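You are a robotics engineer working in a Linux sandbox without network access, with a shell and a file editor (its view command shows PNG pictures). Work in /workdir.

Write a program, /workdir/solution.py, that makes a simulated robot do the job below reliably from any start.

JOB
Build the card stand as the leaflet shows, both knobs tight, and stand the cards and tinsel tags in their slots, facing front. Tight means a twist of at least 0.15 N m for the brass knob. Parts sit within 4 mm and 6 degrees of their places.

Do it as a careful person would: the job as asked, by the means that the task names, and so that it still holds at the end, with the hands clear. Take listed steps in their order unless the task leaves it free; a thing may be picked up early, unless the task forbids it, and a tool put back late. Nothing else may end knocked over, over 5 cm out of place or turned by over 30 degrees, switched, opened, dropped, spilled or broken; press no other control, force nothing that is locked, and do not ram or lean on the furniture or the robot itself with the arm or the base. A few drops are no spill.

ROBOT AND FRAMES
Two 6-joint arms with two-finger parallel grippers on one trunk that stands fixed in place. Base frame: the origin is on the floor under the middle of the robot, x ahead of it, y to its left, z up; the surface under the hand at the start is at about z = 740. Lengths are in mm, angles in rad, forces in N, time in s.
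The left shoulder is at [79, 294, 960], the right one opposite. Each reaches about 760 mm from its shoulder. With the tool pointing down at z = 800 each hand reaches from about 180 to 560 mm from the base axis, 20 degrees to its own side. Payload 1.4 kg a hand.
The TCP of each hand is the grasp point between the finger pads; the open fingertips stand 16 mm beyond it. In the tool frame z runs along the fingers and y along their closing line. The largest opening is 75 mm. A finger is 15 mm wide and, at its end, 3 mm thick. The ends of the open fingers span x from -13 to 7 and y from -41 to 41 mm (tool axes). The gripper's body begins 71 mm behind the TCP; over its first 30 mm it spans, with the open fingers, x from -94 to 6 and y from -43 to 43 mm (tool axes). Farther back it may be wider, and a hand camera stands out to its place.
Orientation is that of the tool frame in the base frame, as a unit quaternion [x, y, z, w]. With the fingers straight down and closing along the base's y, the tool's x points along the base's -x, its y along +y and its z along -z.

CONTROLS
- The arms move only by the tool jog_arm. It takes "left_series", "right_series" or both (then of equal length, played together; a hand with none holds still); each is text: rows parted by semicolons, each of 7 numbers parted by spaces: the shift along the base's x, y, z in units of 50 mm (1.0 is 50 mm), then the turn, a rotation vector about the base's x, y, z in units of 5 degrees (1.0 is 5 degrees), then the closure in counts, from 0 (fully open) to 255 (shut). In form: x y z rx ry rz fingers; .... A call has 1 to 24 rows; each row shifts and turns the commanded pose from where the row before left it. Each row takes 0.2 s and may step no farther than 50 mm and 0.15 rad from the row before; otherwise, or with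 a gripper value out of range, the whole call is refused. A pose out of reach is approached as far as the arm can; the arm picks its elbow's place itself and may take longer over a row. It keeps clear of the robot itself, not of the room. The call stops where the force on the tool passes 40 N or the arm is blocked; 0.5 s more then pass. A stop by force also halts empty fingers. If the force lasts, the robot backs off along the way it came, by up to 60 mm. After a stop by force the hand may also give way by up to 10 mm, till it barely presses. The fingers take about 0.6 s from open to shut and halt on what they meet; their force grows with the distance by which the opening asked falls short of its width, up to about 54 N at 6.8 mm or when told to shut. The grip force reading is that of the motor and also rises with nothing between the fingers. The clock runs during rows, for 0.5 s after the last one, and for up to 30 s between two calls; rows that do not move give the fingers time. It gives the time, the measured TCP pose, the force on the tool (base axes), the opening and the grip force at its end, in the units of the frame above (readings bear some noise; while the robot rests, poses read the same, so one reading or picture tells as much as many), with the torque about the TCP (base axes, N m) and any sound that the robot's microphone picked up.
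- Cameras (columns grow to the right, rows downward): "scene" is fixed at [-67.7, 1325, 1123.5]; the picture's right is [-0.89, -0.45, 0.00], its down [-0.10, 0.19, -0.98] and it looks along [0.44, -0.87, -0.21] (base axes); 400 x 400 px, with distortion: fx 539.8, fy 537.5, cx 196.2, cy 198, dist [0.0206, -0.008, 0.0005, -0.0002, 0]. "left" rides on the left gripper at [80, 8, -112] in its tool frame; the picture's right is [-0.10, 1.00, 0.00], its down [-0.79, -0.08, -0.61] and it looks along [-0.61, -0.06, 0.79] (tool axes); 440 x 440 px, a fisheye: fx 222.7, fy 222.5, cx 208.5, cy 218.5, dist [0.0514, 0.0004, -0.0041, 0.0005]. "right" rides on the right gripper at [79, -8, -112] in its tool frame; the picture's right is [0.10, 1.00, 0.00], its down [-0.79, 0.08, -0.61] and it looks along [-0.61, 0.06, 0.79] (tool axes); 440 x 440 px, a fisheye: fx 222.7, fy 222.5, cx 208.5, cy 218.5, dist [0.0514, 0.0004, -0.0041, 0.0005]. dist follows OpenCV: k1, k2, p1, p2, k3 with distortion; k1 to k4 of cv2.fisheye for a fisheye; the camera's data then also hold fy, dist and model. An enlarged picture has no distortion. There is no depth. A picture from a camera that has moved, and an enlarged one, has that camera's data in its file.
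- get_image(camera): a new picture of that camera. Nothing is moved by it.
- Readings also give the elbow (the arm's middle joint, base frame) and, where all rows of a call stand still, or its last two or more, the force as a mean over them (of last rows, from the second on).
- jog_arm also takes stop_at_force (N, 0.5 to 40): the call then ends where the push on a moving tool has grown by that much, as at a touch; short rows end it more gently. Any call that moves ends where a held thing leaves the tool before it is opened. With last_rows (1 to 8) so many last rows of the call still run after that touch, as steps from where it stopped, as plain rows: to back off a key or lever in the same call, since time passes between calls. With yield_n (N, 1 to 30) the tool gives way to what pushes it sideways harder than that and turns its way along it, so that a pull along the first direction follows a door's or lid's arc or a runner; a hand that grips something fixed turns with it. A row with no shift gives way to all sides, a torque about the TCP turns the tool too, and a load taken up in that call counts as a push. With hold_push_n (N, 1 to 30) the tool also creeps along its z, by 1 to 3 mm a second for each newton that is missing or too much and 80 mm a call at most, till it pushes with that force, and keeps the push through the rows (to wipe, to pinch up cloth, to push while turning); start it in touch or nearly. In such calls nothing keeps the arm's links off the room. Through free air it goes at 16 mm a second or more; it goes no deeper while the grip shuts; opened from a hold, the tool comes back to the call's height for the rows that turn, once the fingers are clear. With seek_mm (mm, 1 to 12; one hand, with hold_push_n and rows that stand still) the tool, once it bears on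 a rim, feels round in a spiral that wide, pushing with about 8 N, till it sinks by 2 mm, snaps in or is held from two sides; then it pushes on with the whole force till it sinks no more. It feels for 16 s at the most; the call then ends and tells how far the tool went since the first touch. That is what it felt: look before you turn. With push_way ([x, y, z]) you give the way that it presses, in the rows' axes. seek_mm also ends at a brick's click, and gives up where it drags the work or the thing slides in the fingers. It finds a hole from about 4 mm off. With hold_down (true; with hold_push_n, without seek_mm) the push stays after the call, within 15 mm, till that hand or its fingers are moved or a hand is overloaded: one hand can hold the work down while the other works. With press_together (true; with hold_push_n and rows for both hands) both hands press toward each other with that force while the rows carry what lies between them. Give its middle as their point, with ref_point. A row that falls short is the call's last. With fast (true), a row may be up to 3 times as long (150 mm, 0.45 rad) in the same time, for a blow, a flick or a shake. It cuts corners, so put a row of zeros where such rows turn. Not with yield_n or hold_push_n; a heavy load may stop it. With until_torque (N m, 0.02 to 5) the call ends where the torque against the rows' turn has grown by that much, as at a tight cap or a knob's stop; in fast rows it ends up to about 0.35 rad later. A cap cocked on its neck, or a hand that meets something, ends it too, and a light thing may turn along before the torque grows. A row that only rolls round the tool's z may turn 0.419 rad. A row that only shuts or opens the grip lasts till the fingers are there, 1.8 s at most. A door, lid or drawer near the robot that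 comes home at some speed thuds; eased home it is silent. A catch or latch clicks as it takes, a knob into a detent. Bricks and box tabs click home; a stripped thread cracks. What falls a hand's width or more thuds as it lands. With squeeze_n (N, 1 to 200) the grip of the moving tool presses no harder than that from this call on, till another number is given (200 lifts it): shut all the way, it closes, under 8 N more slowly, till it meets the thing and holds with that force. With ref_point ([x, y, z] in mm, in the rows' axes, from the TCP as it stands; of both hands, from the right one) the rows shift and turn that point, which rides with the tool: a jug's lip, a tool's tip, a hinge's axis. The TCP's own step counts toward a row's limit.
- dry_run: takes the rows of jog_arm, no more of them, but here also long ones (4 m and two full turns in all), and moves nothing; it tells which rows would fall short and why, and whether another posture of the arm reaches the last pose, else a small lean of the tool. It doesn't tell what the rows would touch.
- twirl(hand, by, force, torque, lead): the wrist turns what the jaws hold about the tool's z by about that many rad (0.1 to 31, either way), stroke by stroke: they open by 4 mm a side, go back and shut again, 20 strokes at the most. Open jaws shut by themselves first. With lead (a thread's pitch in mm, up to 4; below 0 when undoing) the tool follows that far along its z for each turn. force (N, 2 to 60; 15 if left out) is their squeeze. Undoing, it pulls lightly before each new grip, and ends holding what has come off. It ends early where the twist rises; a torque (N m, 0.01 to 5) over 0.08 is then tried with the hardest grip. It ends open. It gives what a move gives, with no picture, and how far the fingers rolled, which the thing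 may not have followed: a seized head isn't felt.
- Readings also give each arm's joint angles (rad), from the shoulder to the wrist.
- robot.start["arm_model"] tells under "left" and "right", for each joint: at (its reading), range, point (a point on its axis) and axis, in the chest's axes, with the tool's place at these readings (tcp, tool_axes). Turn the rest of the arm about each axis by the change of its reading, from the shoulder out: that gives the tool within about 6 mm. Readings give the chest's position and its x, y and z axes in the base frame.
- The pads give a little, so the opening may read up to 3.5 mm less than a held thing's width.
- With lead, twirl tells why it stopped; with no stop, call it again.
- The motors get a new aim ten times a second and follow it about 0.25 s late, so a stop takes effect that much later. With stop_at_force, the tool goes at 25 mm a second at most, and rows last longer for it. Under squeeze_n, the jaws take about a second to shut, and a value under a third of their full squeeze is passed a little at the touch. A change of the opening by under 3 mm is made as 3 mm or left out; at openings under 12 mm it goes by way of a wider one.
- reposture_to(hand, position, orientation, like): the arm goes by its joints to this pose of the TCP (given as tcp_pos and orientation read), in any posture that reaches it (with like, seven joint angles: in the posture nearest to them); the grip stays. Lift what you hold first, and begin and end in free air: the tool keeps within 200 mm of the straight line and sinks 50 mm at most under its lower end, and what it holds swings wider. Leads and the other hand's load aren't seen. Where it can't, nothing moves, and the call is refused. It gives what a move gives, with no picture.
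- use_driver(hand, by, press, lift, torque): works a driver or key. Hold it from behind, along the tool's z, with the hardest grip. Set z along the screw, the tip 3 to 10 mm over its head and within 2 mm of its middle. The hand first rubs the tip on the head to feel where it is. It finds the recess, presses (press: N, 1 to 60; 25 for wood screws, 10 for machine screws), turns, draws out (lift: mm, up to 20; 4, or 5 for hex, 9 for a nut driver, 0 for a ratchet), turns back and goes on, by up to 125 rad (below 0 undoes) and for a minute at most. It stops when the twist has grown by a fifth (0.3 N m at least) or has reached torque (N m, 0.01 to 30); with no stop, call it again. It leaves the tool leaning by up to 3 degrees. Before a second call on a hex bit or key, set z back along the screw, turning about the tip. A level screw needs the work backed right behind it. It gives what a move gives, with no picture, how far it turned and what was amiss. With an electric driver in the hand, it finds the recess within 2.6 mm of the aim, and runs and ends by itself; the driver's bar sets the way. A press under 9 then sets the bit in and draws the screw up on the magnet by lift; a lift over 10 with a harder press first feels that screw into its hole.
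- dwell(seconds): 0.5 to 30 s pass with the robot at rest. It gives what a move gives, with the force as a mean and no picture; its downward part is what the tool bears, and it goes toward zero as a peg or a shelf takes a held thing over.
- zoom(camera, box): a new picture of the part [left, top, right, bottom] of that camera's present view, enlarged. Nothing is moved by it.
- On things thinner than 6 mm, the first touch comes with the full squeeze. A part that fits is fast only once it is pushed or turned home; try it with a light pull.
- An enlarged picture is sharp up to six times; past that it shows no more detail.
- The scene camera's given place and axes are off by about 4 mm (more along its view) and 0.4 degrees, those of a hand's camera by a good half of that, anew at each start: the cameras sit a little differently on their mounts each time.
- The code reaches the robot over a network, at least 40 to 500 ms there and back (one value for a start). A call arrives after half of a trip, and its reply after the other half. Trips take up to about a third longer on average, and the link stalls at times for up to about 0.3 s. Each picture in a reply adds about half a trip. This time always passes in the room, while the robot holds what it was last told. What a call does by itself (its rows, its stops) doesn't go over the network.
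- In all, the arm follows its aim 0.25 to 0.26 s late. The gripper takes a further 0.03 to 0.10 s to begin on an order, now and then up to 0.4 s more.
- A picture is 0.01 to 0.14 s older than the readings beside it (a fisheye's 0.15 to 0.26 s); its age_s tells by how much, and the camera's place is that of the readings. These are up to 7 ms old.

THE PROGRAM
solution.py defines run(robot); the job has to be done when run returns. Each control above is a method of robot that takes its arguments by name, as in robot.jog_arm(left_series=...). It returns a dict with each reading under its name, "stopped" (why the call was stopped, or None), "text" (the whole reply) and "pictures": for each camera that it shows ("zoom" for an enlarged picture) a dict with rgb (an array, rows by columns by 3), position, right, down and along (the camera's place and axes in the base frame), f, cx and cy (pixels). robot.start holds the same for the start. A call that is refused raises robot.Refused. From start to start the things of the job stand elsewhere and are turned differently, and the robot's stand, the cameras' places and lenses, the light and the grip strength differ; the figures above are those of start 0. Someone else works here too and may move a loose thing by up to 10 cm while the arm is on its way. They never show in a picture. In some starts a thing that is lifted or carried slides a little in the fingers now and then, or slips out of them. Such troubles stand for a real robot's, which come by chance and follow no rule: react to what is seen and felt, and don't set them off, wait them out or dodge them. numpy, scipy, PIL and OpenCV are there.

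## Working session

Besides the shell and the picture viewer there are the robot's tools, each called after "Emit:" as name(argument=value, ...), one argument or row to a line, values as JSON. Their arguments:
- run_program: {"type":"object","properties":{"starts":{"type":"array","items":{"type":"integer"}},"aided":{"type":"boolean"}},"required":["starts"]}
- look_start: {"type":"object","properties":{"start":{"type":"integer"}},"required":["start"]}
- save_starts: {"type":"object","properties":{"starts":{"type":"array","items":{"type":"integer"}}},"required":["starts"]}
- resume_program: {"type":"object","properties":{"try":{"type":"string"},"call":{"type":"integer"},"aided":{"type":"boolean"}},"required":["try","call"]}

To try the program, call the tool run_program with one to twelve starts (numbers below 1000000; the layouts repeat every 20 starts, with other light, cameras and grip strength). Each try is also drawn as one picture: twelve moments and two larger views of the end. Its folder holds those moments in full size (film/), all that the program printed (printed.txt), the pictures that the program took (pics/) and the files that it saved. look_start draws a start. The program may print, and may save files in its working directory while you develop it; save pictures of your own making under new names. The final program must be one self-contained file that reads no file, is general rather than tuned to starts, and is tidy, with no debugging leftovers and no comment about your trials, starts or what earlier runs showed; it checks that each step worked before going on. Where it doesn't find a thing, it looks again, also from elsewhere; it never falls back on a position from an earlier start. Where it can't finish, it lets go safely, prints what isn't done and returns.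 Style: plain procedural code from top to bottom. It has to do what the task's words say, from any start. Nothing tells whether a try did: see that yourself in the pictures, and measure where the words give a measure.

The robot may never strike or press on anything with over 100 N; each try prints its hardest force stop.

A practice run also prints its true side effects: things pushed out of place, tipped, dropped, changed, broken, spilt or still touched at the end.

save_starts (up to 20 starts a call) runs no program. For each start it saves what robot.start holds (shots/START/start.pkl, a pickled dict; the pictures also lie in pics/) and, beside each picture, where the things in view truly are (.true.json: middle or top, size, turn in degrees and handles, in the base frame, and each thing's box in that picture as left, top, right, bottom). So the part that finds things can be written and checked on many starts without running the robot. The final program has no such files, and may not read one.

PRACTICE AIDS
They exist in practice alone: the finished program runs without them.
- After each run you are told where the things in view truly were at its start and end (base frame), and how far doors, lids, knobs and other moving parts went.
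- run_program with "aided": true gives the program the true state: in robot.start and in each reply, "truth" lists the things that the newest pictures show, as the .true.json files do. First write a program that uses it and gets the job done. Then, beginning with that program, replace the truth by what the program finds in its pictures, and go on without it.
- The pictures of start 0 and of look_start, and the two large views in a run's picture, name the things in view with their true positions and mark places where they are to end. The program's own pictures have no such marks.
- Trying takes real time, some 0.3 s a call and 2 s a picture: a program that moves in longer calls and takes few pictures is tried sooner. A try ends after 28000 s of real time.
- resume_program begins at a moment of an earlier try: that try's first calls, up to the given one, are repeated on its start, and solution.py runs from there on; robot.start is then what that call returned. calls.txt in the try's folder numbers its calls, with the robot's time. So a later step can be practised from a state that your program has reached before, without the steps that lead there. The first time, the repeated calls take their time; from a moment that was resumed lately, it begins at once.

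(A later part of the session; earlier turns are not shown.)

```bash
cd /workdir/dev && cat p5_motion.py p6_look.py
```

```text
# ---------------------------------------------------------------- keeping clear

LEVERS = np.array([600, 600, 450, 280, 230, 130])      # about how far the hand goes for a rad of each joint


class Trouble(Exception):
    """A step did not work."""


def other(hand):
    return HANDS[hand == "left"]


def blocks_of(scene):
    """Six planes and eight corners for each block of these (model, pose)."""
    return np.concatenate([np.concatenate([m["blocks"][:, :6] @ inv(T), m["blocks"][:, 6:] @ T.T], 1) for m, T in scene])


def gap(a, b):
    """At least so far apart are two sets of blocks; below zero they overlap."""
    def outside(a, b):
        corners = b[:, 6:].transpose(1, 0, 2).reshape(-1, 4)
        return (a[:, :6].reshape(-1, 4) @ corners.T).reshape(len(a), 6, 8, len(b)).min(2).max(1)
    return np.maximum(outside(a, b), outside(b, a).T).min()


def placed(name):
    return MODELS[now.things[name].kind], pose_of(name)


def fixtures(skip=()):
    """The blocks of all that the hands do not hold."""
    names = [n for n, thing in now.things.items() if thing.kind and thing.parent not in HANDS and n not in skip]
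    return blocks_of([placed(n) for n in names] + now.furniture)


def arm_blocks(hand):
    arm = now.arms[hand]
    return blocks_of(arm_links(hand, joints_now(hand), arm.opening) + ([placed(arm.held)] if arm.held else []))


def clearance(hand, q, opening, room, rival=None, load=None):
    """The gap between an arm, with a load (model, pose in the tool), and the room or the other arm."""
    links = arm_links(hand, q, opening)
    carried = [(load[0], links[0][1] @ load[1])] if load else []
    body = blocks_of(carried + links)
    least = gap(body[:-1], room)
    if rival is not None:
        least = min(least, gap(body, rival) - 15)
    if load:
        least = min(least, gap(body[:len(load[0]["blocks"])], body[-3:]))
    return least


def load_of(hand):
    held = now.arms[hand].held
    return (MODELS[now.things[held].kind], now.things[held].pose) if held else None


def find_path(hand, goal):
    """Joint positions that lead to the goal well clear of everything, or None."""
    start, room, rival, load = joints_now(hand), fixtures(), arm_blocks(other(hand)), load_of(hand)
    opening = now.arms[hand].opening
    ends = [(q, clearance(hand, q, opening, room, rival, load)) for q in (start, goal)]
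    if ends[1][1] < 0:
        return None

    def free(q, margin):
        need = min([margin] + [g - 2 + 0.15 * np.linalg.norm((q - end) * LEVERS) for end, g in ends])
        return clearance(hand, q, opening, room, rival, load) > need

    def way_is_free(a, b, margin):
        count = int(np.linalg.norm((b - a) * LEVERS) / 14) + 2
        return all(free(a + (b - a) * k / count, margin) for k in sorted(range(1, count), key=lambda k: -(k & -k)))

    for margin, count in ((30, 0), (30, 60), (14, 150)):
        nodes = [start, goal]
        for k in range(count):
            between = start + (goal - start) * now.rng.choice([0, 1, now.rng.random()])
            q = between + (park_joints(hand) - between) * now.rng.uniform(0, 0.7) + now.rng.normal(size=6) * 60 / LEVERS
            if k % 2:
                lifted = shift(*now.rng.normal((-20, 0, 80), 45)) @ arm_links(hand, between, opening)[0][1]
                q = joints_for(hand, lifted)[0]
            q = np.clip(q, JOINT_LOW + 0.1, JOINT_HIGH - 0.1)
            if q[2] > 0.5 and free(q, margin):
                nodes.append(q)
        nodes, checked = np.array(nodes), set()
        lengths = np.linalg.norm((nodes[:, None] - nodes) * LEVERS, axis=2) + 60
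        for _ in range(150):
            total, before = dijkstra(lengths, indices=1, return_predecessors=True)
            if total[0] > 1e5:
                break
            route = [0]
            while route[-1] != 1:
                route.append(before[route[-1]])
            for i, j in zip(route, route[1:]):
                if (i, j) not in checked and not way_is_free(nodes[i], nodes[j], margin):
                    lengths[i, j] = lengths[j, i] = 1e6
                    break
                checked.add((i, j))
            else:
                return nodes[route]
    return None


# ---------------------------------------------------------------- moving

DEAD_BAND = np.array([6, 14, -11, 6, 6, 6]) / 1000       # friction holds each joint within this of its aim


def send(aims, **options):
    """Plays rows that lead to these aims ({hand: poses as they are read}). Tells why it was stopped."""
    for first in range(0, max(map(len, aims.values())), 24):
        series, before = {}, {hand: read_joints(hand) for hand in HANDS}
        for hand, poses in aims.items():
            arm, rows = now.arms[hand], []
            for T in poses[first:first + 24]:
                step = [*(T[:3, 3] - arm.aim[:3, 3]) / 50, *rotvec(T[:3, :3] @ arm.aim[:3, :3].T) / (5 * DEG)]
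                rows.append(" ".join("%.5f" % v for v in step) + " %d" % round(255 * (1 - arm.opening / 75)))
                arm.aim = T
            series[hand + "_series"] = ";".join(rows)
        now.reply = now.robot.jog_arm(**series, **options)
        for hand in aims:
            arm_moved(hand, np.abs(read_joints(hand) - before[hand]).sum())
            lag = pose_step(inv(read_pose(hand)) @ now.arms[hand].aim)
            if now.reply["stopped"] or np.linalg.norm(lag[:3]) > 45 or np.linalg.norm(lag[3:]) > 15 * DEG:
                for each in aims:
                    now.arms[each].aim = read_pose(each)
                return now.reply["stopped"] or "the %s arm fell short" % hand
    return None


def readings_for(hand, q):
    """The joint readings at which the arm truly stands at these joint angles."""
    goal, guess = arm_links(hand, q, 0)[0][1], q - now.arms[hand].error[:6]
    T, slope = arm_truth(hand, guess)
    weight = np.array([1, 1, 1, 200, 200, 200])
    J = slope[:, :6] * weight[:, None]
    return guess + np.linalg.solve(J.T @ J + 200 * np.eye(6), J.T @ (pose_step(inv(T) @ goal) * weight))


def aims_along(hand, path, pace=1.0):
    """Aims for rows along a path of joint angles, easing in and out."""
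    sag = now.arms[hand].sag
    path = [arm_joints(hand, now.arms[hand].aim)[0]] + [readings_for(hand, q) - sag for q in path]
    fine = np.vstack([np.linspace(a, b, 2 + int(np.abs(b - a).max() / 0.05))[1:] for a, b in zip(path, path[1:])])
    fine = np.vstack([path[0], fine])
    poses = [arm_pose(hand, q) for q in fine]
    steps = np.array([pose_step(inv(a) @ b) for a, b in zip(poses, poses[1:])])
    rows = np.max([np.linalg.norm(steps[:, :3], axis=1) / 44, np.linalg.norm(steps[:, 3:], axis=1) / 0.135,
                   np.abs(np.diff(fine, axis=0)).max(1) / 0.2], axis=0)
    clock = np.concatenate([[0], np.cumsum(rows + 1e-6)]) / pace
    speeds = np.concatenate([[0.5], np.ones(max(0, int(clock[-1]))), [0.5, 0.2]])
    times = np.cumsum(speeds) / speeds.sum() * clock[-1]
    return [arm_pose(hand, [np.interp(t, clock, column) for column in fine.T]) for t in times]


def follow(hand, path, pace=1.0):
    stopped = send({hand: aims_along(hand, path, pace)})
    if stopped:
        raise Trouble(stopped)


def straight(hand, goal, start=None):
    """Joint angles along the straight way of the tool to a pose."""
    start = pose_of(hand) if start is None else start
    step = pose_step(inv(start) @ goal)
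    count = 1 + int(max(np.linalg.norm(step[:3]) / 15, np.linalg.norm(step[3:]) / 0.1))
    return [joints_for(hand, start @ step_pose(step * k / count))[0] for k in range(1, count + 1)]


def park_joints(hand):
    return joints_for(hand, tool_pose((270, 440 * SIDE[hand], 1010), 15 * SIDE[hand], 20, 15 * SIDE[hand]))[0]


def travel(hand, goal):
    """Takes the arm to these joint angles, after moving the other arm aside if that is in the way."""
    path = find_path(hand, goal)
    if path is None:
        aside = find_path(other(hand), park_joints(other(hand)))
        if aside is not None:
            follow(other(hand), aside[1:])
            path = find_path(hand, goal)
    if path is None:
        raise Trouble("no free way for the %s arm" % hand)
    follow(hand, path[1:])


def set_opening(hand, opening, **options):
    now.arms[hand].opening = float(np.clip(opening, 0, 75))
    send({hand: [now.arms[hand].aim]}, **options)


def shaken(hand, path, swings):
    """Aims along a path with the joints shaken to and fro, which frees them from their friction."""
    middles = [readings_for(hand, q) - now.arms[hand].sag for q in path]
    middles += middles[-1:] * (len(swings) + 1 - len(middles))
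    return [arm_pose(hand, q + DEAD_BAND * a * (-1) ** k) for k, (q, a) in enumerate(zip(middles, list(swings) + [0]))]


def miss(hand, goal, point):
    """The step from a pose that rides on the tool to where it is with the tool at its goal."""
    return pose_step(inv(pose_of(hand) @ point) @ goal @ point)


def settle(hand, goal, point=np.eye(4), within=(1.0, 1.0, 1.5), tries=4, lead_in=()):
    """Brings a point that rides on the tool to rest where it is with the tool at its goal."""
    arm, q = now.arms[hand], joints_for(hand, goal)[0]
    for attempt in range(tries):
        off = miss(hand, goal, point)
        if np.all(np.abs(off[:3]) < within) and np.linalg.norm(off[3:]) < 0.8 * DEG:
            return True
        aims = aims_along(hand, list(lead_in) + [q], 0.5)[:-1] if np.linalg.norm(off[:3]) > 8 else []
        stopped = send({hand: aims + shaken(hand, [q], np.linspace(2.2, 0.8, 7))})
        if stopped:
            raise Trouble(stopped)
        lead_in = ()
        arm.sag += np.clip(joints_now(hand) - q, -0.03, 0.03) * (0.6 if attempt else 0.9)
        arm.sag = np.clip(arm.sag, -0.06, 0.06)
    return False


# ---------------------------------------------------------------- looking

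def take_picture(camera, points=None, border=12):
    """A picture from a camera, enlarged so that it just shows these points of the room."""
    lens, gain = now.lenses[camera], now.gains[camera]
    size = lens["image"].shape[0]
    if points is not None:
        uv = np.clip(project(lens, apply(inv(pose_of(camera + " camera")), points)), 0, size)
        side = int(max(np.ptp(uv, axis=0).max() + 2 * border, 80))
        if side < 270:
            left, top = (int(v) for v in np.clip((uv.min(0) + uv.max(0) - side) / 2, 0, size - side))
            return prepare(now.robot.zoom(camera=camera, box=[left, top, left + side, top + side])["pictures"]["zoom"], gain)
    return prepare(now.robot.get_image(camera=camera)["pictures"][camera], gain)


def balance(camera, pic):
    """Sets the camera's gains by the colour of the table. Gives the picture anew."""
    eye = pose_of(camera + " camera")
    points = apply(inv(eye), now.rng.uniform((200, -500, TABLE_Z), (700, 600, TABLE_Z), (1500, 3)))
    uv = project(pic, points)
    bare = in_picture(pic, uv) & (cast(view_from(eye)[1], unit(points), eye[2, :3])[0] > np.linalg.norm(points, axis=1) - 1)
    now.gains[camera] = now.gains[camera] * WOOD / np.median(sample(pic, uv[None])[0][bare], axis=0)
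    return prepare(pic, now.gains[camera])


def corners_of(*names):
    return np.vstack([blocks_of([placed(name)])[:, 6:, :3].reshape(-1, 3) for name in names])


def view_from(camera_pose):
    """The names of the things, the scene in a camera's axes, and where up is."""
    names, scene = world_scene()
    return names, [(model, inv(camera_pose) @ T) for model, T in scene], camera_pose[2, :3]


def fit_thing(camera, pic, name, whole=False, extra=0.0):
    """Fits a thing (whole: with all that rides on it) to a picture, without taking the result in."""
    names, scene, up = view_from(pose_of(camera + " camera"))
    group = [names.index(n) for n in (riders(name) if whole else [name])]
    _, slope, cov = relation(name, camera + " camera")
    step, information, matched, weight = fit_model([pic], scene, group, up, cov + extra)
    index = group[0]
    scene[index] = scene[index][0], scene[index][1] @ step_pose(step)
    expected, seen = seen_colours(pic, scene, index, up)
    colour = colour_match(seen, expected).mean() if len(seen) > 8 else 0.5
    return SimpleNamespace(slope=slope, cov=cov + extra, step=step, information=information, matched=matched,
                           weight=weight, colour=colour, whole=len(group) > 1,
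                           good=matched > 0.55 and weight > 2 and colour > 0.2)


def take_in(fit):
    """Corrects the filter by a fit, allowing for the errors of the models."""
    floor = spread(1.0, 0.4) if fit.whole else spread(0.15, 0.08)
    prior, raw = fit.cov + spread(0.02, 0.01), fit.information + spread(1e-4, 1e-2)
    measured = fit.step + np.linalg.solve(raw, np.linalg.solve(prior, fit.step))
    correct(fit.slope, measured, np.linalg.solve(2 * np.eye(6) + raw @ floor, raw))


def measure(camera, pic, name, whole=False):
    """Corrects what is known of a thing from a picture. Gives the fit."""
    fit = fit_thing(camera, pic, name, whole)
    if fit.good:
        take_in(fit)
    return fit


def choose_view(hand, names, points, distances=(230, 300)):
    """Joint angles at which the hand's camera tells most about these things near these points."""
    room, rival, start = fixtures(), arm_blocks(other(hand)), joints_now(hand)
    middle, mount, lens = points.mean(0), now.things[hand + " camera"].pose, now.lenses[hand]
    candidates = [(0.0, start)] if clearance(hand, start, now.arms[hand].opening, room, rival) > 20 else []
    for _ in range(400):
        azimuth, elevation = now.rng.uniform(-115, 115), now.rng.uniform(15, 70)
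        pose = shift(*middle) @ turn_z(azimuth) @ turn_y(elevation) @ shift(-now.rng.uniform(*distances), 0, 0)
        pose = pose @ turn_y(90) @ turn_z(90) @ turn_x(-now.rng.uniform(15, 28)) @ turn_y(now.rng.uniform(-20, 20))
        q, margin = joints_for(hand, pose @ inv(mount))
        if margin > 0.1 and len(candidates) < 16 and clearance(hand, q, now.arms[hand].opening, room, rival) > 30:
            candidates.append((0.6 + np.linalg.norm((q - start) * LEVERS) / 1000, q))
    all_names, scene = world_scene()
    own = len(all_names) + 1 + 4 * HANDS.index(hand)
    best = None
    for cost, q in candidates:
        scene[own:own + 4] = arm_links(hand, q, now.arms[hand].opening)
        camera = scene[own][1] @ mount
        view = [(model, inv(camera) @ T) for model, T in scene]
        zoom = np.clip(440 / (np.ptp(project(lens, apply(inv(camera), points)), axis=0).max() + 24), 1, 4)
        for name in names:
            found = edge_points(lens, view, [all_names.index(name)], camera[2, :3])
            if found:
                near = np.linalg.norm(apply(pose_of(name), found["local"]) - middle, axis=1) < np.ptp(points, axis=0).max() * 0.7
                J = found["J"][near] * zoom * np.sqrt(found["share"][near, None])
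                cost -= 0.5 * np.linalg.slogdet(np.eye(6) + J.T @ J @ spread(1, 0.5))[1]
        if best is None or cost < best[0]:
            best = cost, q
    return None if best is None else best[1]


# ---------------------------------------------------------------- finding things

def ways_to_lie(kind):
    """The poses in which a thing may rest over the table's origin."""
    if kind in ("base", "rack", "post tray"):
        return [np.eye(4)]
    rests = []
    for turn in (0, 90, -90, 180) if kind in BEAMS else (0, 90) if kind == "knob" else (90, -90):
        corners = apply(turn_y(turn), MODELS[kind]["blocks"][:, 6:, :3].reshape(-1, 3))
        middle = (corners.min(0) + corners.max(0)) / 2
        rests.append(shift(-middle[0], -middle[1], -corners[:, 2].min()) @ turn_y(turn))
    return rests


def search(camera, pic, name, middle, reach, headings=np.arange(0, 360, 3), raised=0.0):
    """Looks for a thing anywhere within reach of a point; raised is how far over the table it may lie."""
    thing, eye = now.things[name], pose_of(camera + " camera")
    before = thing.parent, thing.pose, now.cov.copy()
    group = [(MODELS[now.things[n].kind], inv(pose_of(name)) @ pose_of(n)) for n in riders(name)]
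    seen_from = eye[:3, 3] - (*middle, TABLE_Z) if np.ptp(headings) < 90 else np.array([0, 0, 3000.0])
    rests, beam, guesses = [shift(0, 0, raised / 2) @ rest for rest in ways_to_lie(thing.kind)], thing.kind in BEAMS, []
    for rest in rests[:1] if beam else rests:
        pattern = template([(model, rest @ T) for model, T in group], seen_from)
        for score, T in search_plane(pic, eye, pattern, middle, reach, headings[headings < 180] if beam else headings, 6):
            guesses += [(score, T, each) for each in (rests if beam else [rest])]
    guesses.sort(key=lambda guess: -guess[0])
    best = None
    for score, T, rest in guesses[:12]:
        if score < (0.9 if best else 0.6) * guesses[0][0]:
            break
        turn, doubt = adjoint(inv(rest)), spread((15, 15, 0.3 + raised / 2), (0.05 + raised / 6, 0.05 + raised / 6, 3))
        put(name, None, T @ rest, turn @ doubt @ turn.T)
        fit = fit_thing(camera, pic, name, whole=True)
        merit = fit.weight * (fit.matched - 0.5) * fit.colour
        if fit.good and (best is None or merit > best[0]):
            best = merit, fit, thing.pose, now.cov.copy()
    if best is None:
        thing.parent, thing.pose, now.cov = before
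        return None
    _, fit, thing.pose, now.cov = best
    now.cov[thing.at, thing.at] *= 3
    take_in(fit)
    return fit


def lay_out():
    """Enters all things, still out of sight, with the places that they have in their holders."""
    for k, kind in enumerate(["base", "rack", "post tray", "red rail", "green rail", "blue rail", "bar"]):
        add_thing(kind, kind, None, shift(3000 + 500 * k, 0, 0), spread(1, 1))
    in_slot = spread((0.6, 0.7, 0.3), (0.2, 2.0, 0.5))
    for k in range(2):
        add_thing("side %d" % k, "side", "rack", shift(80 * k, 0, 6), in_slot)
        add_thing("post %d" % k, "post", "post tray", shift(44 * k - 22, 99, 13) @ turn_x(90), spread((1, 0.5, 2), (0.3, 0.5, 1)))
        add_thing("knob %d" % k, "knob", "post tray", shift(44 * k - 22, -136, 6), spread((1, 1, 0.5), (1, 1, 0.1)))
    for k in range(7):
        add_thing("tag %d" % k, "green tag" if k in (0, 3, 5) else "white tag", "rack", shift(43 * k - 17.5, 123, 6) @ turn_y(-1), in_slot)
    for kind, x, y in (("navy card", 175, 0), ("yellow card", 230, 0), ("winter card", 292, 43)):
        add_thing(kind, kind, "rack", shift(x, y, 6), in_slot)


def survey():
    """Finds the base, the holders and the loose beams, from further places as long as one is missing."""
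    tilts = np.arange(-30, 31, 3)
    wanted = {"base": ((500, 30), 180, tilts, 0), "rack": ((310, -340), 170, tilts, 0), "post tray": ((300, 80), 190, tilts, 0)}
    wanted.update({name: ((450, 300), 380, np.arange(0, 180, 3), 18) for name in BEAMS})
    views = [("left", (335, 130, 995), -15, 18, ["base"]), ("left", (380, 420, 995), 10, 15, BEAMS),
             ("right", (300, -330, 995), 0, 20, ["rack"]), ("right", (335, -130, 995), 20, 18, ["base", "post tray"]),
             ("left", (300, 180, 985), -30, 8, wanted), ("right", (400, -200, 985), 10, 25, wanted),
             ("left", (450, 330, 985), 20, 25, wanted), ("right", (260, -300, 975), -10, 8, wanted),
             ("left", (420, 100, 985), -20, 25, wanted), ("left", (300, 480, 975), 30, 10, wanted)]
    found, balanced = [], []
    for k, (hand, place, yaw, pitch, names) in enumerate(views):
        if k > 3 and len(found) == len(wanted):
            break
        travel(hand, joints_for(hand, tool_pose(place, yaw, pitch, yaw))[0])
        pic = take_picture(hand)
        if hand not in balanced:
            pic = balance(hand, pic)
            balanced.append(hand)
        for name in found:
            measure(hand, pic, name, whole=True)
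        found += [name for name in names if name not in found and search(hand, pic, name, *wanted[name])]
    if len(found) < len(wanted):
        raise Trouble("cannot find the " + ", ".join(name for name in wanted if name not in found))
    now.furniture += [(LEAFLET, shift(*pose_of("base")[:3, 3])), (TUB, pose_of("rack"))]
```

```bash
cd /workdir/dev && cat p7_grips.py p8_job.py
```

```text
# ---------------------------------------------------------------- choosing grips

PAD = shift(0, 0, 8)        # the middle of the pads, in the tool
STAND_OFF = 45.0
HANDOVER_COST = 7.0


def pad_places(kind):
    """Where the middle of the pads may lie on a part, (y, z), and what speaks against it."""
    half, top = MODELS[kind]["high"][1:]
    if kind == "post":
        return [(y, z, 0.9 * y + abs(z - 110) / 40) for y in (0, 3, 5, 7, 9) for z in (80, 110, 150)]
    if kind == "knob":
        return [(0, 12, 0), (0, 16, 2)]
    if kind == "side":
        return [(-8, 56, 0), (-40, 94, 1), (-46, 60, 1.5), (-46, 25, 2), (40, 18, 2), (0, 18, 2)]
    if kind in BEAMS:
        return [(y, top - 12, abs(y) / 25) for y in range(-90, 91, 30)]
    if "tag" in kind:
        places = [(0, 87, 0), (0, 91, 1.5), (13, 86, 0.3), (14, 90, 1.8), (27, 78, 1.2), (27, 14, 2)]
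    else:
        places = [(y, top - down, y / 35 + cost) for y in (0, half / 2, half - 14) for down, cost in ((14, 0), (8, 1.5))]
        places += [(half - 14, top * part, 2) for part in (0.7, 0.45, 0.15)]
    return places + [(-y, z, cost) for y, z, cost in places if y]


def twins(kind):
    """The turns that leave a part as it is."""
    return [turn_z(a) for a in range(0, 360, 180 if kind in BEAMS else {"post": 90, "knob": 20}.get(kind, 360))]


@lru_cache(maxsize=None)
def grips_of(kind):
    """The grips by a part's faces: the tool's pose in the part, the width held, and a cost."""
    model, grips = MODELS[kind], []
    for y, z, cost in pad_places(kind):
        faces = [(shift(0, y, z), 2 * model["high"][0])]
        if kind in BEAMS:
            faces.append((shift(0, y, model["high"][2] / 2) @ turn_y(90), model["high"][2]))
        for (middle, width), angle, flip in product(faces, range(-180, 180, 15), (90, -90)):
            pose = middle @ turn_x(angle) @ turn_z(flip) @ turn_y(180) @ inv(PAD)
            hand = blocks_of([(hand_model(round(width + 4)), pose)])
            if gap(hand[:4], model["blocks"]) > 12 and gap(hand[4:], model["blocks"]) > 1:
                grips.append(SimpleNamespace(pose=pose, width=width, cost=cost, number=len(grips)))
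    return grips


def options(kind, pose, rise, grips, leans=(0,), hands=HANDS):
    """The ways in which an arm can reach a part at a pose, lift it and back off from it; cheapest first."""
    found = []
    for grip, twin, hand in product(grips, twins(kind), hands):
        tool = pose @ twin @ grip.pose
        if tool[2, 2] > 0.2:
            continue
        pad = (tool @ PAD)[:3, 3]
        for lean in leans:
            # A hand that cannot stand square to a far card leans back about the card's top edge.
            T = shift(*pad) @ frame(rot_of(-lean * DEG * pose[:3, 1])) @ shift(*-pad) @ tool
            margin = 1.0
            for each in (T, T @ shift(0, 0, -STAND_OFF), shift(0, 0, rise) @ T):
                margin = min(margin, joints_for(hand, each)[1]) if margin > 0.05 else margin
            if margin > 0.05:
                cost = grip.cost + 14 * max(0, 0.25 - margin) + 0.35 * abs(lean) + 1.5 * (1 + tool[2, 2])
                found.append(SimpleNamespace(cost=cost, hand=hand, grip=grip, twin=twin, tool=T, rise=rise, lean=lean, full=None))
                if margin > 0.12:
                    break
    return sorted(found, key=lambda option: option.cost)


def full_cost(option, room, slack):
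    """An option's cost with its nearness to other things; slack is how much wider than the part the jaws stand."""
    if option.full is None:
        least, opening = 10.0, option.grip.width + slack
        for T in (option.tool, option.tool @ shift(0, 0, -20), option.tool @ shift(0, 0, -STAND_OFF),
                  shift(0, 0, option.rise) @ option.tool):
            if least > 1:
                least = min(least, clearance(option.hand, joints_for(option.hand, T)[0], opening, room))
        option.full = option.cost + 0.45 * (10 - least) if least > 1 else np.inf
    return option.full


def cheapest(choices, room, slack, count):
    found = []
    for option in choices:
        if len(found) >= count:
            break
        if full_cost(option, room, slack) < np.inf:
            found.append(option)
    return sorted(found, key=lambda option: option.full)


def hands_apart(held, other_grip):
    """The gap between a hand that holds a part and one that comes to take it."""
    holder = blocks_of([(hand_model(round(held.width + 16)), held.pose)])
    return min(gap(holder, blocks_of([(hand_model(round(other_grip.width + 20)), other_grip.pose @ shift(0, 0, -back))]))
               for back in (0, STAND_OFF))


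def twinned(grip, twin):
    return SimpleNamespace(pose=twin @ grip.pose, width=grip.width, cost=grip.cost, number=grip.number)


def choose_pick(name, places):
    """The best way to pick a part up, with a view to placing it in one of these ways."""
    thing = now.things[name]
    flat = thing.kind.endswith(("card", "tag")) and pose_of(name)[2, 2] > 0.9
    picks = options(thing.kind, pose_of(name), 40, grips_of(thing.kind), (0, 3, 6, 10, 14, 18, 23, 28, 34) if flat else (0,))
    room, best, by_grip = fixtures([name]), (np.inf, None), {}
    for place in places:
        by_grip.setdefault((place.hand, place.grip.number), []).append(place)
    pairs = [(pick, place) for pick in picks for place in by_grip.get((pick.hand, pick.grip.number), [])]
    for pick, place in sorted(pairs, key=lambda pair: pair[0].cost + pair[1].cost):
        if pick.cost + place.cost >= best[0]:
            break
        if full_cost(place, room, 12) < np.inf:
            best = min(best, (full_cost(pick, room, 20) + place.full, pick), key=lambda b: b[0])
    if picks and places and best[0] > picks[0].cost + places[0].cost + HANDOVER_COST:
        firsts, seconds = cheapest(picks, room, 20, 50), cheapest(places, room, 12, 50)
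        for pick, place in sorted(product(firsts, seconds), key=lambda pair: pair[0].full + pair[1].full):
            cost = pick.full + place.full + HANDOVER_COST
            if cost >= best[0]:
                break
            if pick.hand == place.hand:
                best = min(best, (cost + 2 * HANDOVER_COST, pick), key=lambda b: b[0])
            elif any(hands_apart(pick.grip, twinned(place.grip, twin)) > 10 for twin in twins(thing.kind)[:4]):
                best = cost, pick
    if best[0] == np.inf:
        raise Trouble("no grip on the " + name)
    return best[1]


def present_grip(hand):
    """The grip in which a hand holds its part."""
    arm = now.arms[hand]
    return SimpleNamespace(pose=inv(now.things[arm.held].pose), width=arm.width, cost=0.0, number=-1)


def meeting_place(hand, grip):
    """Joint angles at which this hand can pass its part to the other in that grip, with their cost."""
    taker, held, room, load = other(hand), present_grip(hand), fixtures(), load_of(hand)
    starts, found = [joints_now(hand), joints_now(taker)], []
    between = inv(held.pose) @ grip.pose
    for _ in range(1500):
        heading_, pitch = -SIDE[hand] * now.rng.uniform(-20, 110), now.rng.uniform(0, 110)
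        T = tool_pose(now.rng.uniform((260, -150, 900), (450, 150, 1080)), heading_ + now.rng.uniform(-120, 120), pitch, heading_)
        q, margin = joints_for(taker, T @ between)
        if margin > 0.15:
            (own, own_margin), (back, back_margin) = joints_for(hand, T), joints_for(taker, T @ between @ shift(0, 0, -STAND_OFF))
            margin = min(margin, own_margin, back_margin, joints_for(hand, T @ shift(0, 0, -STAND_OFF))[1])
            if margin > 0.15:
                way = np.linalg.norm((own - starts[0]) * LEVERS) + np.linalg.norm((q - starts[1]) * LEVERS)
                found.append((way / 500 + 10 * max(0, 0.4 - margin), own, q, back))
    for cost, own, q, back in sorted(found, key=lambda f: f[0])[:25]:
        mine, its = arm_links(hand, own, held.width), arm_links(taker, q, grip.width + 20)
        if (min(clearance(hand, own, held.width, room, None, load), *(clearance(taker, j, 50, room) for j in (q, back))) > 30
                and min(gap(blocks_of(mine[1:]), blocks_of(its)), gap(blocks_of(mine), blocks_of(its[1:]))) > 35):
            return cost, own
    return None


def choose_handover(hand, places):
    """A grip for the other hand and where to meet it: one that can place the part, else one that leads to such."""
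    name, held = now.arms[hand].held, present_grip(hand)
    kind, room = now.things[name].kind, fixtures()
    direct = cheapest([p for p in places if p.hand != hand], room, 12, 60)
    wanted = [(p.full, twinned(p.grip, twin)) for p in direct for twin in twins(kind)[:4]]
    own = cheapest([p for p in places if p.hand == hand], room, 12, 12)
    for grip in now.rng.permutation(grips_of(kind))[:150] if own else []:
        costs = [p.full for p in own if any(hands_apart(twinned(grip, twin), p.grip) > 14 for twin in twins(kind)[:2])]
        if costs:
            wanted.append((min(costs) + grip.cost + HANDOVER_COST, grip))
    best, tried = None, 0
    for cost, grip in sorted(wanted, key=lambda w: w[0]):
        if best and (cost > best[0] or tried > 6):
            break
        apart = hands_apart(held, grip)
        meeting = meeting_place(hand, grip) if apart > 7 else None
        if meeting:
            tried += 1
            cost += 0.3 * meeting[0] + 0.3 * max(0, 20 - apart)
            if best is None or cost < best[0]:
                best = cost, grip, meeting[1]
    return best


# ---------------------------------------------------------------- the places in the stand

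SIDE_FOOT, POST_FOOT, SLOT_DEPTH = 8.0, 16.0, 12.0


def make_step(name, supports, depth):
    """A part, the poses of its seat on what carries it, and how deep it goes in."""
    return SimpleNamespace(name=name, supports=supports, depth=depth)


def leaflet_steps():
    steps = [make_step("side %d" % k, [("base", shift(-18.3, y, SIDE_FOOT) @ turn_z(90))], 22 - SIDE_FOOT)
             for k, y in enumerate((118, -118))]
    for name, y, top in (("red rail", 40, 40), ("green rail", 0, 78), ("blue rail", -40, 116)):
        steps.append(make_step(name, [("side %d" % k, shift(0, y, top - 14) @ turn_z(-90)) for k in range(2)], 14))
    steps += [make_step("post %d" % k, [("base", shift(65, y, POST_FOOT))], 56 - POST_FOOT) for k, y in enumerate((148, -148))]
    steps.append(make_step("bar", [("post %d" % k, shift(0, 0, 170)) for k in range(2)], 28))
    steps += [make_step("knob %d" % k, [("post %d" % k, shift(0, 0, 197))], 2) for k in range(2)]
    steps.append(make_step("winter card", [("bar", shift(0, 0, 20 - SLOT_DEPTH))], SLOT_DEPTH))
    tags = {kind: [name for name, thing in now.things.items() if thing.kind == kind] for kind in ("green tag", "white tag")}
    rows = [("blue rail", ["navy card", "yellow card"], (75, -75)), ("green rail", tags["green tag"], (79, 0, -79)),
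            ("red rail", tags["white tag"], (118.5, 39.5, -39.5, -118.5))]
    for rail, names, places in rows:
        steps += [make_step(name, [(rail, shift(0, y, 26 - SLOT_DEPTH))], SLOT_DEPTH) for name, y in zip(names, places)]
    return steps


def seat_of(step):
    """Where a part belongs. A beam lies along the line between its two supports."""
    poses = [pose_of(name) @ T for name, T in step.supports]
    if len(poses) == 1:
        return poses[0]
    along = unit((poses[0] - poses[1])[:3, 3] * (1, 1, 0))
    return frame(np.array([np.cross(along, (0, 0, 1)), along, (0, 0, 1)]).T, (poses[0] + poses[1])[:3, 3] / 2)


def relabel(name, turn):
    """Turns a part's axes by a turn that leaves the part as it is."""
    thing, slope = now.things[name], adjoint(inv(turn))
    thing.pose = thing.pose @ turn
    now.cov[thing.at] = slope @ now.cov[thing.at]
    now.cov[:, thing.at] = now.cov[:, thing.at] @ slope.T


def off_seat(step):
    return pose_step(inv(seat_of(step)) @ pose_of(step.name))


# ---------------------------------------------------------------- handling one part

def look(camera, names, points):
    """Measures these things in one picture. Gives their fits."""
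    pic = take_picture(camera, points)
    return [measure(camera, pic, name) for name in names]


def close_on(hand, name, grip, lean=np.eye(4)):
    """Brings the open hand, which stands off from a part, to its grip and shuts it."""
    arm = now.arms[hand]
    goal = pose_of(name) @ grip.pose @ lean
    settle(hand, goal, PAD, (1.5, 1.5, 1.5), 3, straight(hand, goal, goal @ shift(0, 0, -STAND_OFF)))
    if np.linalg.norm(miss(hand, goal, PAD)[:3]) > 5:
        raise Trouble("the hand does not get to the " + name)
    off = pose_step(inv(pose_of(name) @ grip.pose @ lean) @ pose_of(hand)) * (1, 0, 1, 0, 1, 0)
    set_opening(hand, 0)
    if not grip.width - 4.5 < now.reply[hand + "_width"] < grip.width + 4:
        raise Trouble("the fingers did not shut on the " + name)
    held = grip.pose @ step_pose(off)
    turn = adjoint(held @ PAD)
    put(name, hand, inv(held), turn @ spread((1.5, 0.4, 1.5), (0.7, 1.5, 0.7)) @ turn.T)
    arm.held, arm.width, arm.opening = name, grip.width, 0.0


def pick_up(name, places):
    pick = choose_pick(name, places)
    hand, thing = pick.hand, now.things[name]
    relabel(name, pick.twin)
    lean = inv(pose_of(name) @ pick.grip.pose) @ pick.tool
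    now.arms[hand].opening = pick.grip.width + 20 + 0.3 * pick.lean
    travel(hand, joints_for(hand, pick.tool @ shift(0, 0, -STAND_OFF))[0])
    pic = take_picture(hand, corners_of(name), 30)
    if thing.parent:
        measure(hand, pic, thing.parent, whole=True)
    if not measure(hand, pic, name).good:
        raise Trouble("the %s is not where it was" % name)
    close_on(hand, name, pick.grip, lean)
    follow(hand, straight(hand, shift(0, 0, pick.rise) @ pose_of(hand)), 0.35)
    return hand


def let_go(hand, parent):
    """Opens the fingers a little and draws the hand back."""
    arm = now.arms[hand]
    attach(arm.held, parent)
    arm.held = None
    send({hand: aims_along(hand, [joints_now(hand)])[-1:]})
    set_opening(hand, arm.width + 12)
    follow(hand, straight(hand, pose_of(hand) @ shift(0, 0, -STAND_OFF)), 0.4)


def hand_over(hand, grip, meeting):
    taker, name = other(hand), now.arms[hand].held
    travel(hand, meeting)
    now.arms[taker].opening = grip.width + 20
    travel(taker, joints_for(taker, pose_of(name) @ grip.pose @ shift(0, 0, -STAND_OFF))[0])
    fits = [look(camera, [name], corners_of(name))[0] for camera in (hand, taker)]
    if not any(fit.good for fit in fits):
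        raise Trouble("the %s is not in the hand" % name)
    close_on(taker, name, grip)
    now.arms[hand].held = None
    set_opening(hand, now.arms[hand].width + 16)
    follow(hand, straight(hand, pose_of(hand) @ shift(0, 0, -STAND_OFF)), 0.4)
    return taker


def insert(hand, step):
    name, watcher = step.name, other(hand)
    thing, supports = now.things[name], [n for n, _ in step.supports]

    def tool_at(height):
        return seat_of(step) @ shift(0, 0, height) @ inv(thing.pose)

    travel(hand, joints_for(hand, tool_at(step.depth + 22))[0])
    low, high = MODELS[thing.kind]["low"], MODELS[thing.kind]["high"]
    points = apply(seat_of(step), list(product((-15, 15), (low[1] - 5, high[1] + 5), (0, step.depth + 25 + min(high[2], 100)))))
    now.arms[watcher].opening = 75.0
    view = choose_view(watcher, [name] + supports, points)
    if view is not None and np.abs(view - joints_now(watcher)).max() > 0.01:
        travel(watcher, view)
    for camera in (hand, watcher):
        look(camera, supports + [name], points)
    for attempt in range(3):
        settle(hand, tool_at(step.depth + 5), thing.pose, (0.7, 0.7, 2))
        for camera in (hand, watcher):
            look(camera, supports + [name], points)
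        settle(hand, tool_at(step.depth + 4), thing.pose, (0.5, 0.5, 2))
        print("   before", off_seat(step) / [1, 1, 1, DEG, DEG, DEG])
        for top, bottom in ((step.depth + 4, step.depth - 5), (step.depth - 5, -3)):
            path = [joints_for(hand, tool_at(height))[0] for height in np.linspace(top, bottom, 7)[1:]]
            send({hand: shaken(hand, path, [1.2] * 7)})
            print("   down  ", off_seat(step) / [1, 1, 1, DEG, DEG, DEG], now.reply[hand + "_contact_force"])
        if off_seat(step)[2] < 5:
            break
    loosen(name, 1, 1)
    let_go(hand, supports[0] if len(supports) == 1 else "base")
    for camera in (watcher, hand):
        look(camera, supports + [name], points)
    print("   placed", off_seat(step) / [1, 1, 1, DEG, DEG, DEG])


def do_step(step):
    name = step.name
    kind = now.things[name].kind
    places = options(kind, seat_of(step), step.depth + 25, grips_of(kind))
    hand = pick_up(name, places)
    for _ in range(3):
        room = fixtures()
        here = cheapest(options(kind, seat_of(step), step.depth + 25, [present_grip(hand)], hands=[hand]), room, 12, 20)
        if here and here[0].full < cheapest(places, room, 12, 10)[0].full + HANDOVER_COST + 3:
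            break
        passing = choose_handover(hand, places)
        if passing is None or (here and here[0].full < passing[0] + HANDOVER_COST):
            break
        hand = hand_over(hand, *passing[1:])
    if not here:
        raise Trouble("no way to place the " + name)
    relabel(name, inv(here[0].twin))
    insert(hand, step)
```

```bash
cd /workdir/dev && cat dv.py t3.py t1.py; ls /workdir/runs /workdir/runs/011_* | head -40; cat /workdir/solution.py | tail -50
```

```text
import glob,pickle,time,json,sys
for _f in sorted(glob.glob('/workdir/dev/p[1-9]_*.py')): exec(compile(open(_f).read(),_f,'exec'))
from PIL import Image
np.set_printoptions(precision=2,suppress=True,linewidth=170)
def load(run,f='log.pkl'): return pickle.load(open(sorted(glob.glob(f'/workdir/runs/{run}*/{f}'))[0],'rb'))
def overlay(pic,scene,groups,up,k=2):
    im=cv2.resize(pic['rgb'],None,fx=k,fy=k,interpolation=cv2.INTER_CUBIC)
    for w in groups:
        f=edge_samples(pic,scene,w,up,spread(.01,.01))
        if not f: continue
        tot,_=edge_match(f,np.zeros(len(f['uv'])),0.8)
        for uv,t in zip(f['uv'],tot):
            cv2.circle(im,tuple(np.round(((uv+.5)*k-.5)*8).astype(int)),7,(0,255,0) if t>.08 else (255,0,255),-1,cv2.LINE_AA,3)
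    return im
def sheet(ims,cols,path='/workdir/pics/a.png',rot=True):
    h=max(i.shape[0] for i in ims); w=max(i.shape[1] for i in ims)
    W=np.zeros((h*((len(ims)+cols-1)//cols),w*cols,3),np.uint8)
    for n,i in enumerate(ims): W[n//cols*h:n//cols*h+i.shape[0],n%cols*w:n%cols*w+i.shape[1]]=i[::-1,::-1] if rot else i
    Image.fromarray(W).save(path)
def ray(pic,C,u,v,rot=True):
    if rot: u,v=439-u,439-v
    x=(u+.5-pic['cx'])/pic['f']; y=(v+.5-pic['cy'])/pic.get('fy',pic['f'])
    if pic.get('model')=='fisheye':
        r=np.hypot(x,y); t=r; k=pic['dist']
        for _ in range(9): t=r/(1+k[0]*t**2+k[1]*t**4+k[2]*t**6+k[3]*t**8)
        x,y=x/r*np.tan(t),y/r*np.tan(t)
    W=inv(C); return W[:3,3],W[:3,:3]@unit(np.array([x,y,1]))
def onplane(r,ax,val): o,d=r; return (o+d*(val-o[ax])/d[ax]).round(1)
def truth(s):
    seen={}
    for c in ['scene','left','right']:
        for t in json.load(open(f'/workdir/shots/{s%20}/pics/000_{c}.true.json'))['things']: seen[(t['name'],tuple(t['centre']))]=t
    T=list(seen.values()); g=lambda n:sorted([t for t in T if t['name']==n],key=lambda t:t['centre'][0])
    b=g('stand base')[0]; sd=g('stepped side')[0]; po=g('post')
    o=dict(base=shift(*b['centre'][:2],740)@turn_z(b['yaw']+90),rack=shift(*sd['centre'][:2],740)@turn_z(sd['yaw']+90))
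    a,c=np.array(po[0]['centre']),np.array(po[1]['centre']); m=(a+c)/2
    o['post tray']=shift(m[0],m[1],740)@turn_z(np.arctan2(*(c-a)[1::-1])/DEG); o['all']=T
    for n,k in(('red rail',)*2,('green rail',)*2,('blue rail',)*2,('top bar','bar')):
        t=g(n)[0]; o[k]=shift(*t['centre'])@turn_z(t['yaw']-90)@shift(0,0,-10 if k=='bar' else -13)
    return o
def fmt(T): return '(%.1f %.1f %.1f | %.1f)'%(*T[:3,3],heading(T))
exec(open('dv.py').read())
class R: pass
def setup(s,drag=0):
    st=pickle.load(open(f'/workdir/shots/{s}/start.pkl','rb')); r=R(); r.start=st; begin(r); lay_out(); tr=truth(s)
    for n in ('base','rack','post tray')+BEAMS: now.things[n].pose=tr[n]
    for n in BEAMS:
        if tr[n][2,3]<739: now.things[n].pose=tr[n]@shift(0,0,13)@turn_y(90)@shift(0,0,-13)
    now.furniture+=[(LEAFLET,shift(*tr['base'][:3,3])),(TUB,tr['rack'])]
    if drag:
        B=tr['base']; d=np.clip(min(45,B[0,3]-85-tr['post tray'][0,3]-41-12,B[0,3]-440),0,45); now.things['base'].pose=shift(-d,0,0)@B
def fake(hand,T):
    q=joints_for(hand,T)[0]; now.reply=dict(now.reply); now.reply[hand+'_tcp_pos']=T[:3,3]; now.reply[hand+'_orientation']=Rotation.from_matrix(T[:3,:3]).as_quat(); now.reply[hand+'_joint angles']=np.insert(q,2,0)
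if __name__=='__main__':
  for s in map(int,sys.argv[2:]):
    setup(s,int(sys.argv[1])); out=f'{s}:'; t0=time.time()
    for step in leaflet_steps():
        n=step.name; kind=now.things[n].kind
        places=options(kind,seat_of(step),step.depth+25,grips_of(kind))
        try:
            p=choose_pick(n,places); hand=p.hand; d=f'{hand[0]}{p.full:.0f}'+(f'a{p.lean}' if p.lean else '')
            put(n,hand,inv(p.grip.pose),spread(1,1)); now.arms[hand].held=n; now.arms[hand].width=p.grip.width; fake(hand,shift(0,0,40)@p.tool)
            for _ in range(3):
                room=fixtures(); here=cheapest(options(kind,seat_of(step),step.depth+25,[present_grip(hand)],hands=[hand]),room,12,20)
                if here and here[0].full<cheapest(places,room,12,10)[0].full+HANDOVER_COST+3: break
                ps=choose_handover(hand,places)
                if ps is None or (here and here[0].full<ps[0]+HANDOVER_COST): break
                now.arms[hand].held=None; hand=other(hand); put(n,hand,inv(ps[1].pose),spread(1,1)); now.arms[hand].held=n; now.arms[hand].width=ps[1].width; d+='H'
            d+=f'>{here[0].full:.0f}/{np.degrees(np.arccos(-here[0].tool[2,2])):.0f}' if here else '>X'
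            now.arms[hand].held=None
        except Trouble: d='NOPLACE' if not cheapest(places,fixtures([n]),12,1) else 'NOPICK'
        put(n,None,seat_of(step),spread(1,1)); out+=f' {n[0]}{n[-1] if n[-1].isdigit() else ""}={d}'
    print(out,'%.0fs'%(time.time()-t0),flush=True)
exec(open('dv.py').read())
class R: pass
COL={}; TOP=[]
for run in sys.argv[1:]:
    L=load('011_start'+run); tr=truth(int(run)); r=R(); 
    r.start=dict(L[0][4],pictures={'left':L[0][3],'right':L[2][3],'scene':L[0][3]})
    r.start.update({k:v for k,v in L[2][4].items() if k.startswith('right')})
    begin(r); lay_out(); ims=[]; t0=time.time(); s=run
    def rep(n,f): 
        global s
        s+=f' | {n[:5]} '+('NONE' if not f else f'm{f.matched:.2f} w{f.weight:.0f} c{f.colour:.2f}'+' %.0f'%pose_of(n)[2,2])
    for i in (0,3,2,1):
        e=L[i]; h=e[1]; now.reply=e[4]; arm_moved(h,1); pic=prepare(e[3],now.gains[h])
        if i in (0,3): pic=balance(h,pic)
        else: measure(h,pic,'base')
        if i==0:
            rep('base',search(h,pic,'base',(500,30),170,np.arange(-30,31,3)))
        if i==3:
            measure(h,pic,'base')
            rep('post tray',search(h,pic,'post tray',(300,80),190,np.arange(-30,31,3)))
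        if i==2:
            rep('rack',search(h,pic,'rack',(310,-340),170,np.arange(-21,22,3)))
        if i==1:
            for n in ('bar','red rail','blue rail','green rail'): rep(n,search(h,pic,n,(450,330),330,raised=18))
        names,scene,up=view_from(pose_of(h+' camera'))
        for k,n in enumerate(names):
            ex,se=seen_colours(pic,scene,k,up)
            for c in np.unique(ex.round(-1),axis=0):
                m=(ex.round(-1)==c).all(1)
                if m.sum()>25: COL.setdefault((now.things[n].kind,tuple(c.astype(int))),[]).append(np.median(se[m],0))
        if i in (1,2):
            B=pose_of('base' if i==1 else 'rack'); B=shift(*B[:3,3]) if i==1 else B
            xs=np.arange(400,-100,-2.5); ys=np.arange(650,50,-2.5) if i==1 else np.arange(50,-450,-2.5)
            g=np.array([[[x,y,0] for y in ys] for x in xs]); im=sample(pic,project(pic,apply(inv(pose_of(h+' camera'))@B,g))).clip(0,255).astype(np.uint8)
            im[::40]//=2; im[:,20::40]//=2; TOP.append(im)
        if i==3: LAB=(pic,inv(pose_of(h+' camera'))@pose_of('base'))
        ims.append(overlay(pic,scene,[[k] for k in range(len(names))],up))
    print(s,'%.1fs'%(time.time()-t0))
sheet([np.hstack([TOP[k+1],TOP[k]]) for k in range(0,len(TOP),2)],3,rot=False)

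/workdir/runs:
002_start1
003_start14
004_start5
005_start5
006_start5
007_start17
007_start4
008_start5
009_start1
010_start22
010_start5
011_start20
011_start21
011_start23
011_start28
011_start32
011_start34
011_start35
011_start39

/workdir/runs/011_start20:
calls.txt
film
film.png
log.pkl
pics
printed.txt
solution.py

/workdir/runs/011_start21:
calls.txt
film
film.png
log.pkl
pics
printed.txt
solution.py

/workdir/runs/011_start23:
def read_q(h,r=None): return np.array((r or G.r)[h+'_joint angles'])[[0,1,3,4,5,6]]
def play(h,Ts,**k):
    rs=[]
    for T in Ts:
        C=G.cmd[h]
        d=np.r_[(T[:3,3]-C[:3,3])/50,rotvec(T[:3,:3]@C[:3,:3].T)/(5*DEG)]
        rs.append(' '.join('%.5f'%v for v in d)+' %d'%G.grip[h]); G.cmd[h]=T
    while rs:
        G.r=G.robot.jog_arm(**{h+'_series':';'.join(rs[:24])},**k); rs=rs[24:]
        if G.r['stopped']: print('STOPPED',G.r['stopped'])
def jmove(h,T):
    q0,_=arm_joints(h,G.cmd[h]); q1,room=arm_joints(h,T)
    if room<0.02: print('unreachable',h,T[:3,3],room); return False
    for n in range(1,60):
        Ts=[arm_pose(h,q0+(q1-q0)*i/n) for i in range(n+1)]
        ds=np.array([pose_step(inv(a)@b) for a,b in zip(Ts,Ts[1:])])
        if np.linalg.norm(ds[:,:3],axis=1).max()<40 and np.linalg.norm(ds[:,3:],axis=1).max()<0.13: break
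    play(h,Ts[1:]+[Ts[-1]]*2); return True
def shot(h,name,box=None):
    r=G.robot.get_image(camera=h) if box is None else G.robot.zoom(camera=h,box=box)
    p=r['pictures'][h if box is None else 'zoom']
    G.log.append((name,h,box,p,{k:v for k,v in G.r.items() if k not in('pictures','text')},r.get('truth'),dict(G.cmd)))
    return p
def save():
    pickle.dump(G.log,open('log.pkl','wb'))
def wproject(p,P):
    d=np.atleast_2d(P)-p['position']
    c=np.stack([d@p['right'],d@p['down'],d@p['along']],1)
    if p.get('model')=='fisheye':
        r=np.hypot(c[:,0],c[:,1]); t=np.arctan2(r,c[:,2]); k=p['dist']
        s=t*(1+k[0]*t**2+k[1]*t**4+k[2]*t**6+k[3]*t**8)/np.maximum(r,1e-9)
    else: s=1/c[:,2]
    return np.stack([p['cx']+p['f']*c[:,0]*s,p['cy']+p.get('fy',p['f'])*c[:,1]*s],1)
def zoom_at(h,name,full,P,w=74):
    u,v=wproject(full,P)[0]
    n=full['rgb'].shape[0]
    u=int(np.clip(u-w/2,0,n-w)); v=int(np.clip(v-w/2,0,n-w))
    return shot(h,name,[u,v,u+w,v+w])
def look_pose(cam,at,roll=0,off=12):
    d=unit(np.array(at,float)-cam); hd=np.arctan2(d[1],d[0])/DEG; pit=np.arccos(-d[2])/DEG
    T=tool_pose([0,0,0],hd,pit-off,hd)@turn_z(roll)
    T[:3,3]=cam-T[:3,:3]@[80,0,-112]
    return T
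def run(robot):
    init(robot)
    for h,pos,hd,pit in [('left',[335,130,995],-15,18),('left',[380,420,995],10,15),('right',[300,-330,995],0,20),('right',[335,-130,995],20,18)]:
        jmove(h,tool_pose(pos,hd,pit,hd)); shot(h,'over')
    G.grip['left']=150; play('left',[G.cmd['left']]*4); print(G.r['left_width'])
    G.grip['left']=200; play('left',[G.cmd['left']]*4); print(G.r['left_width'])
    save()
```

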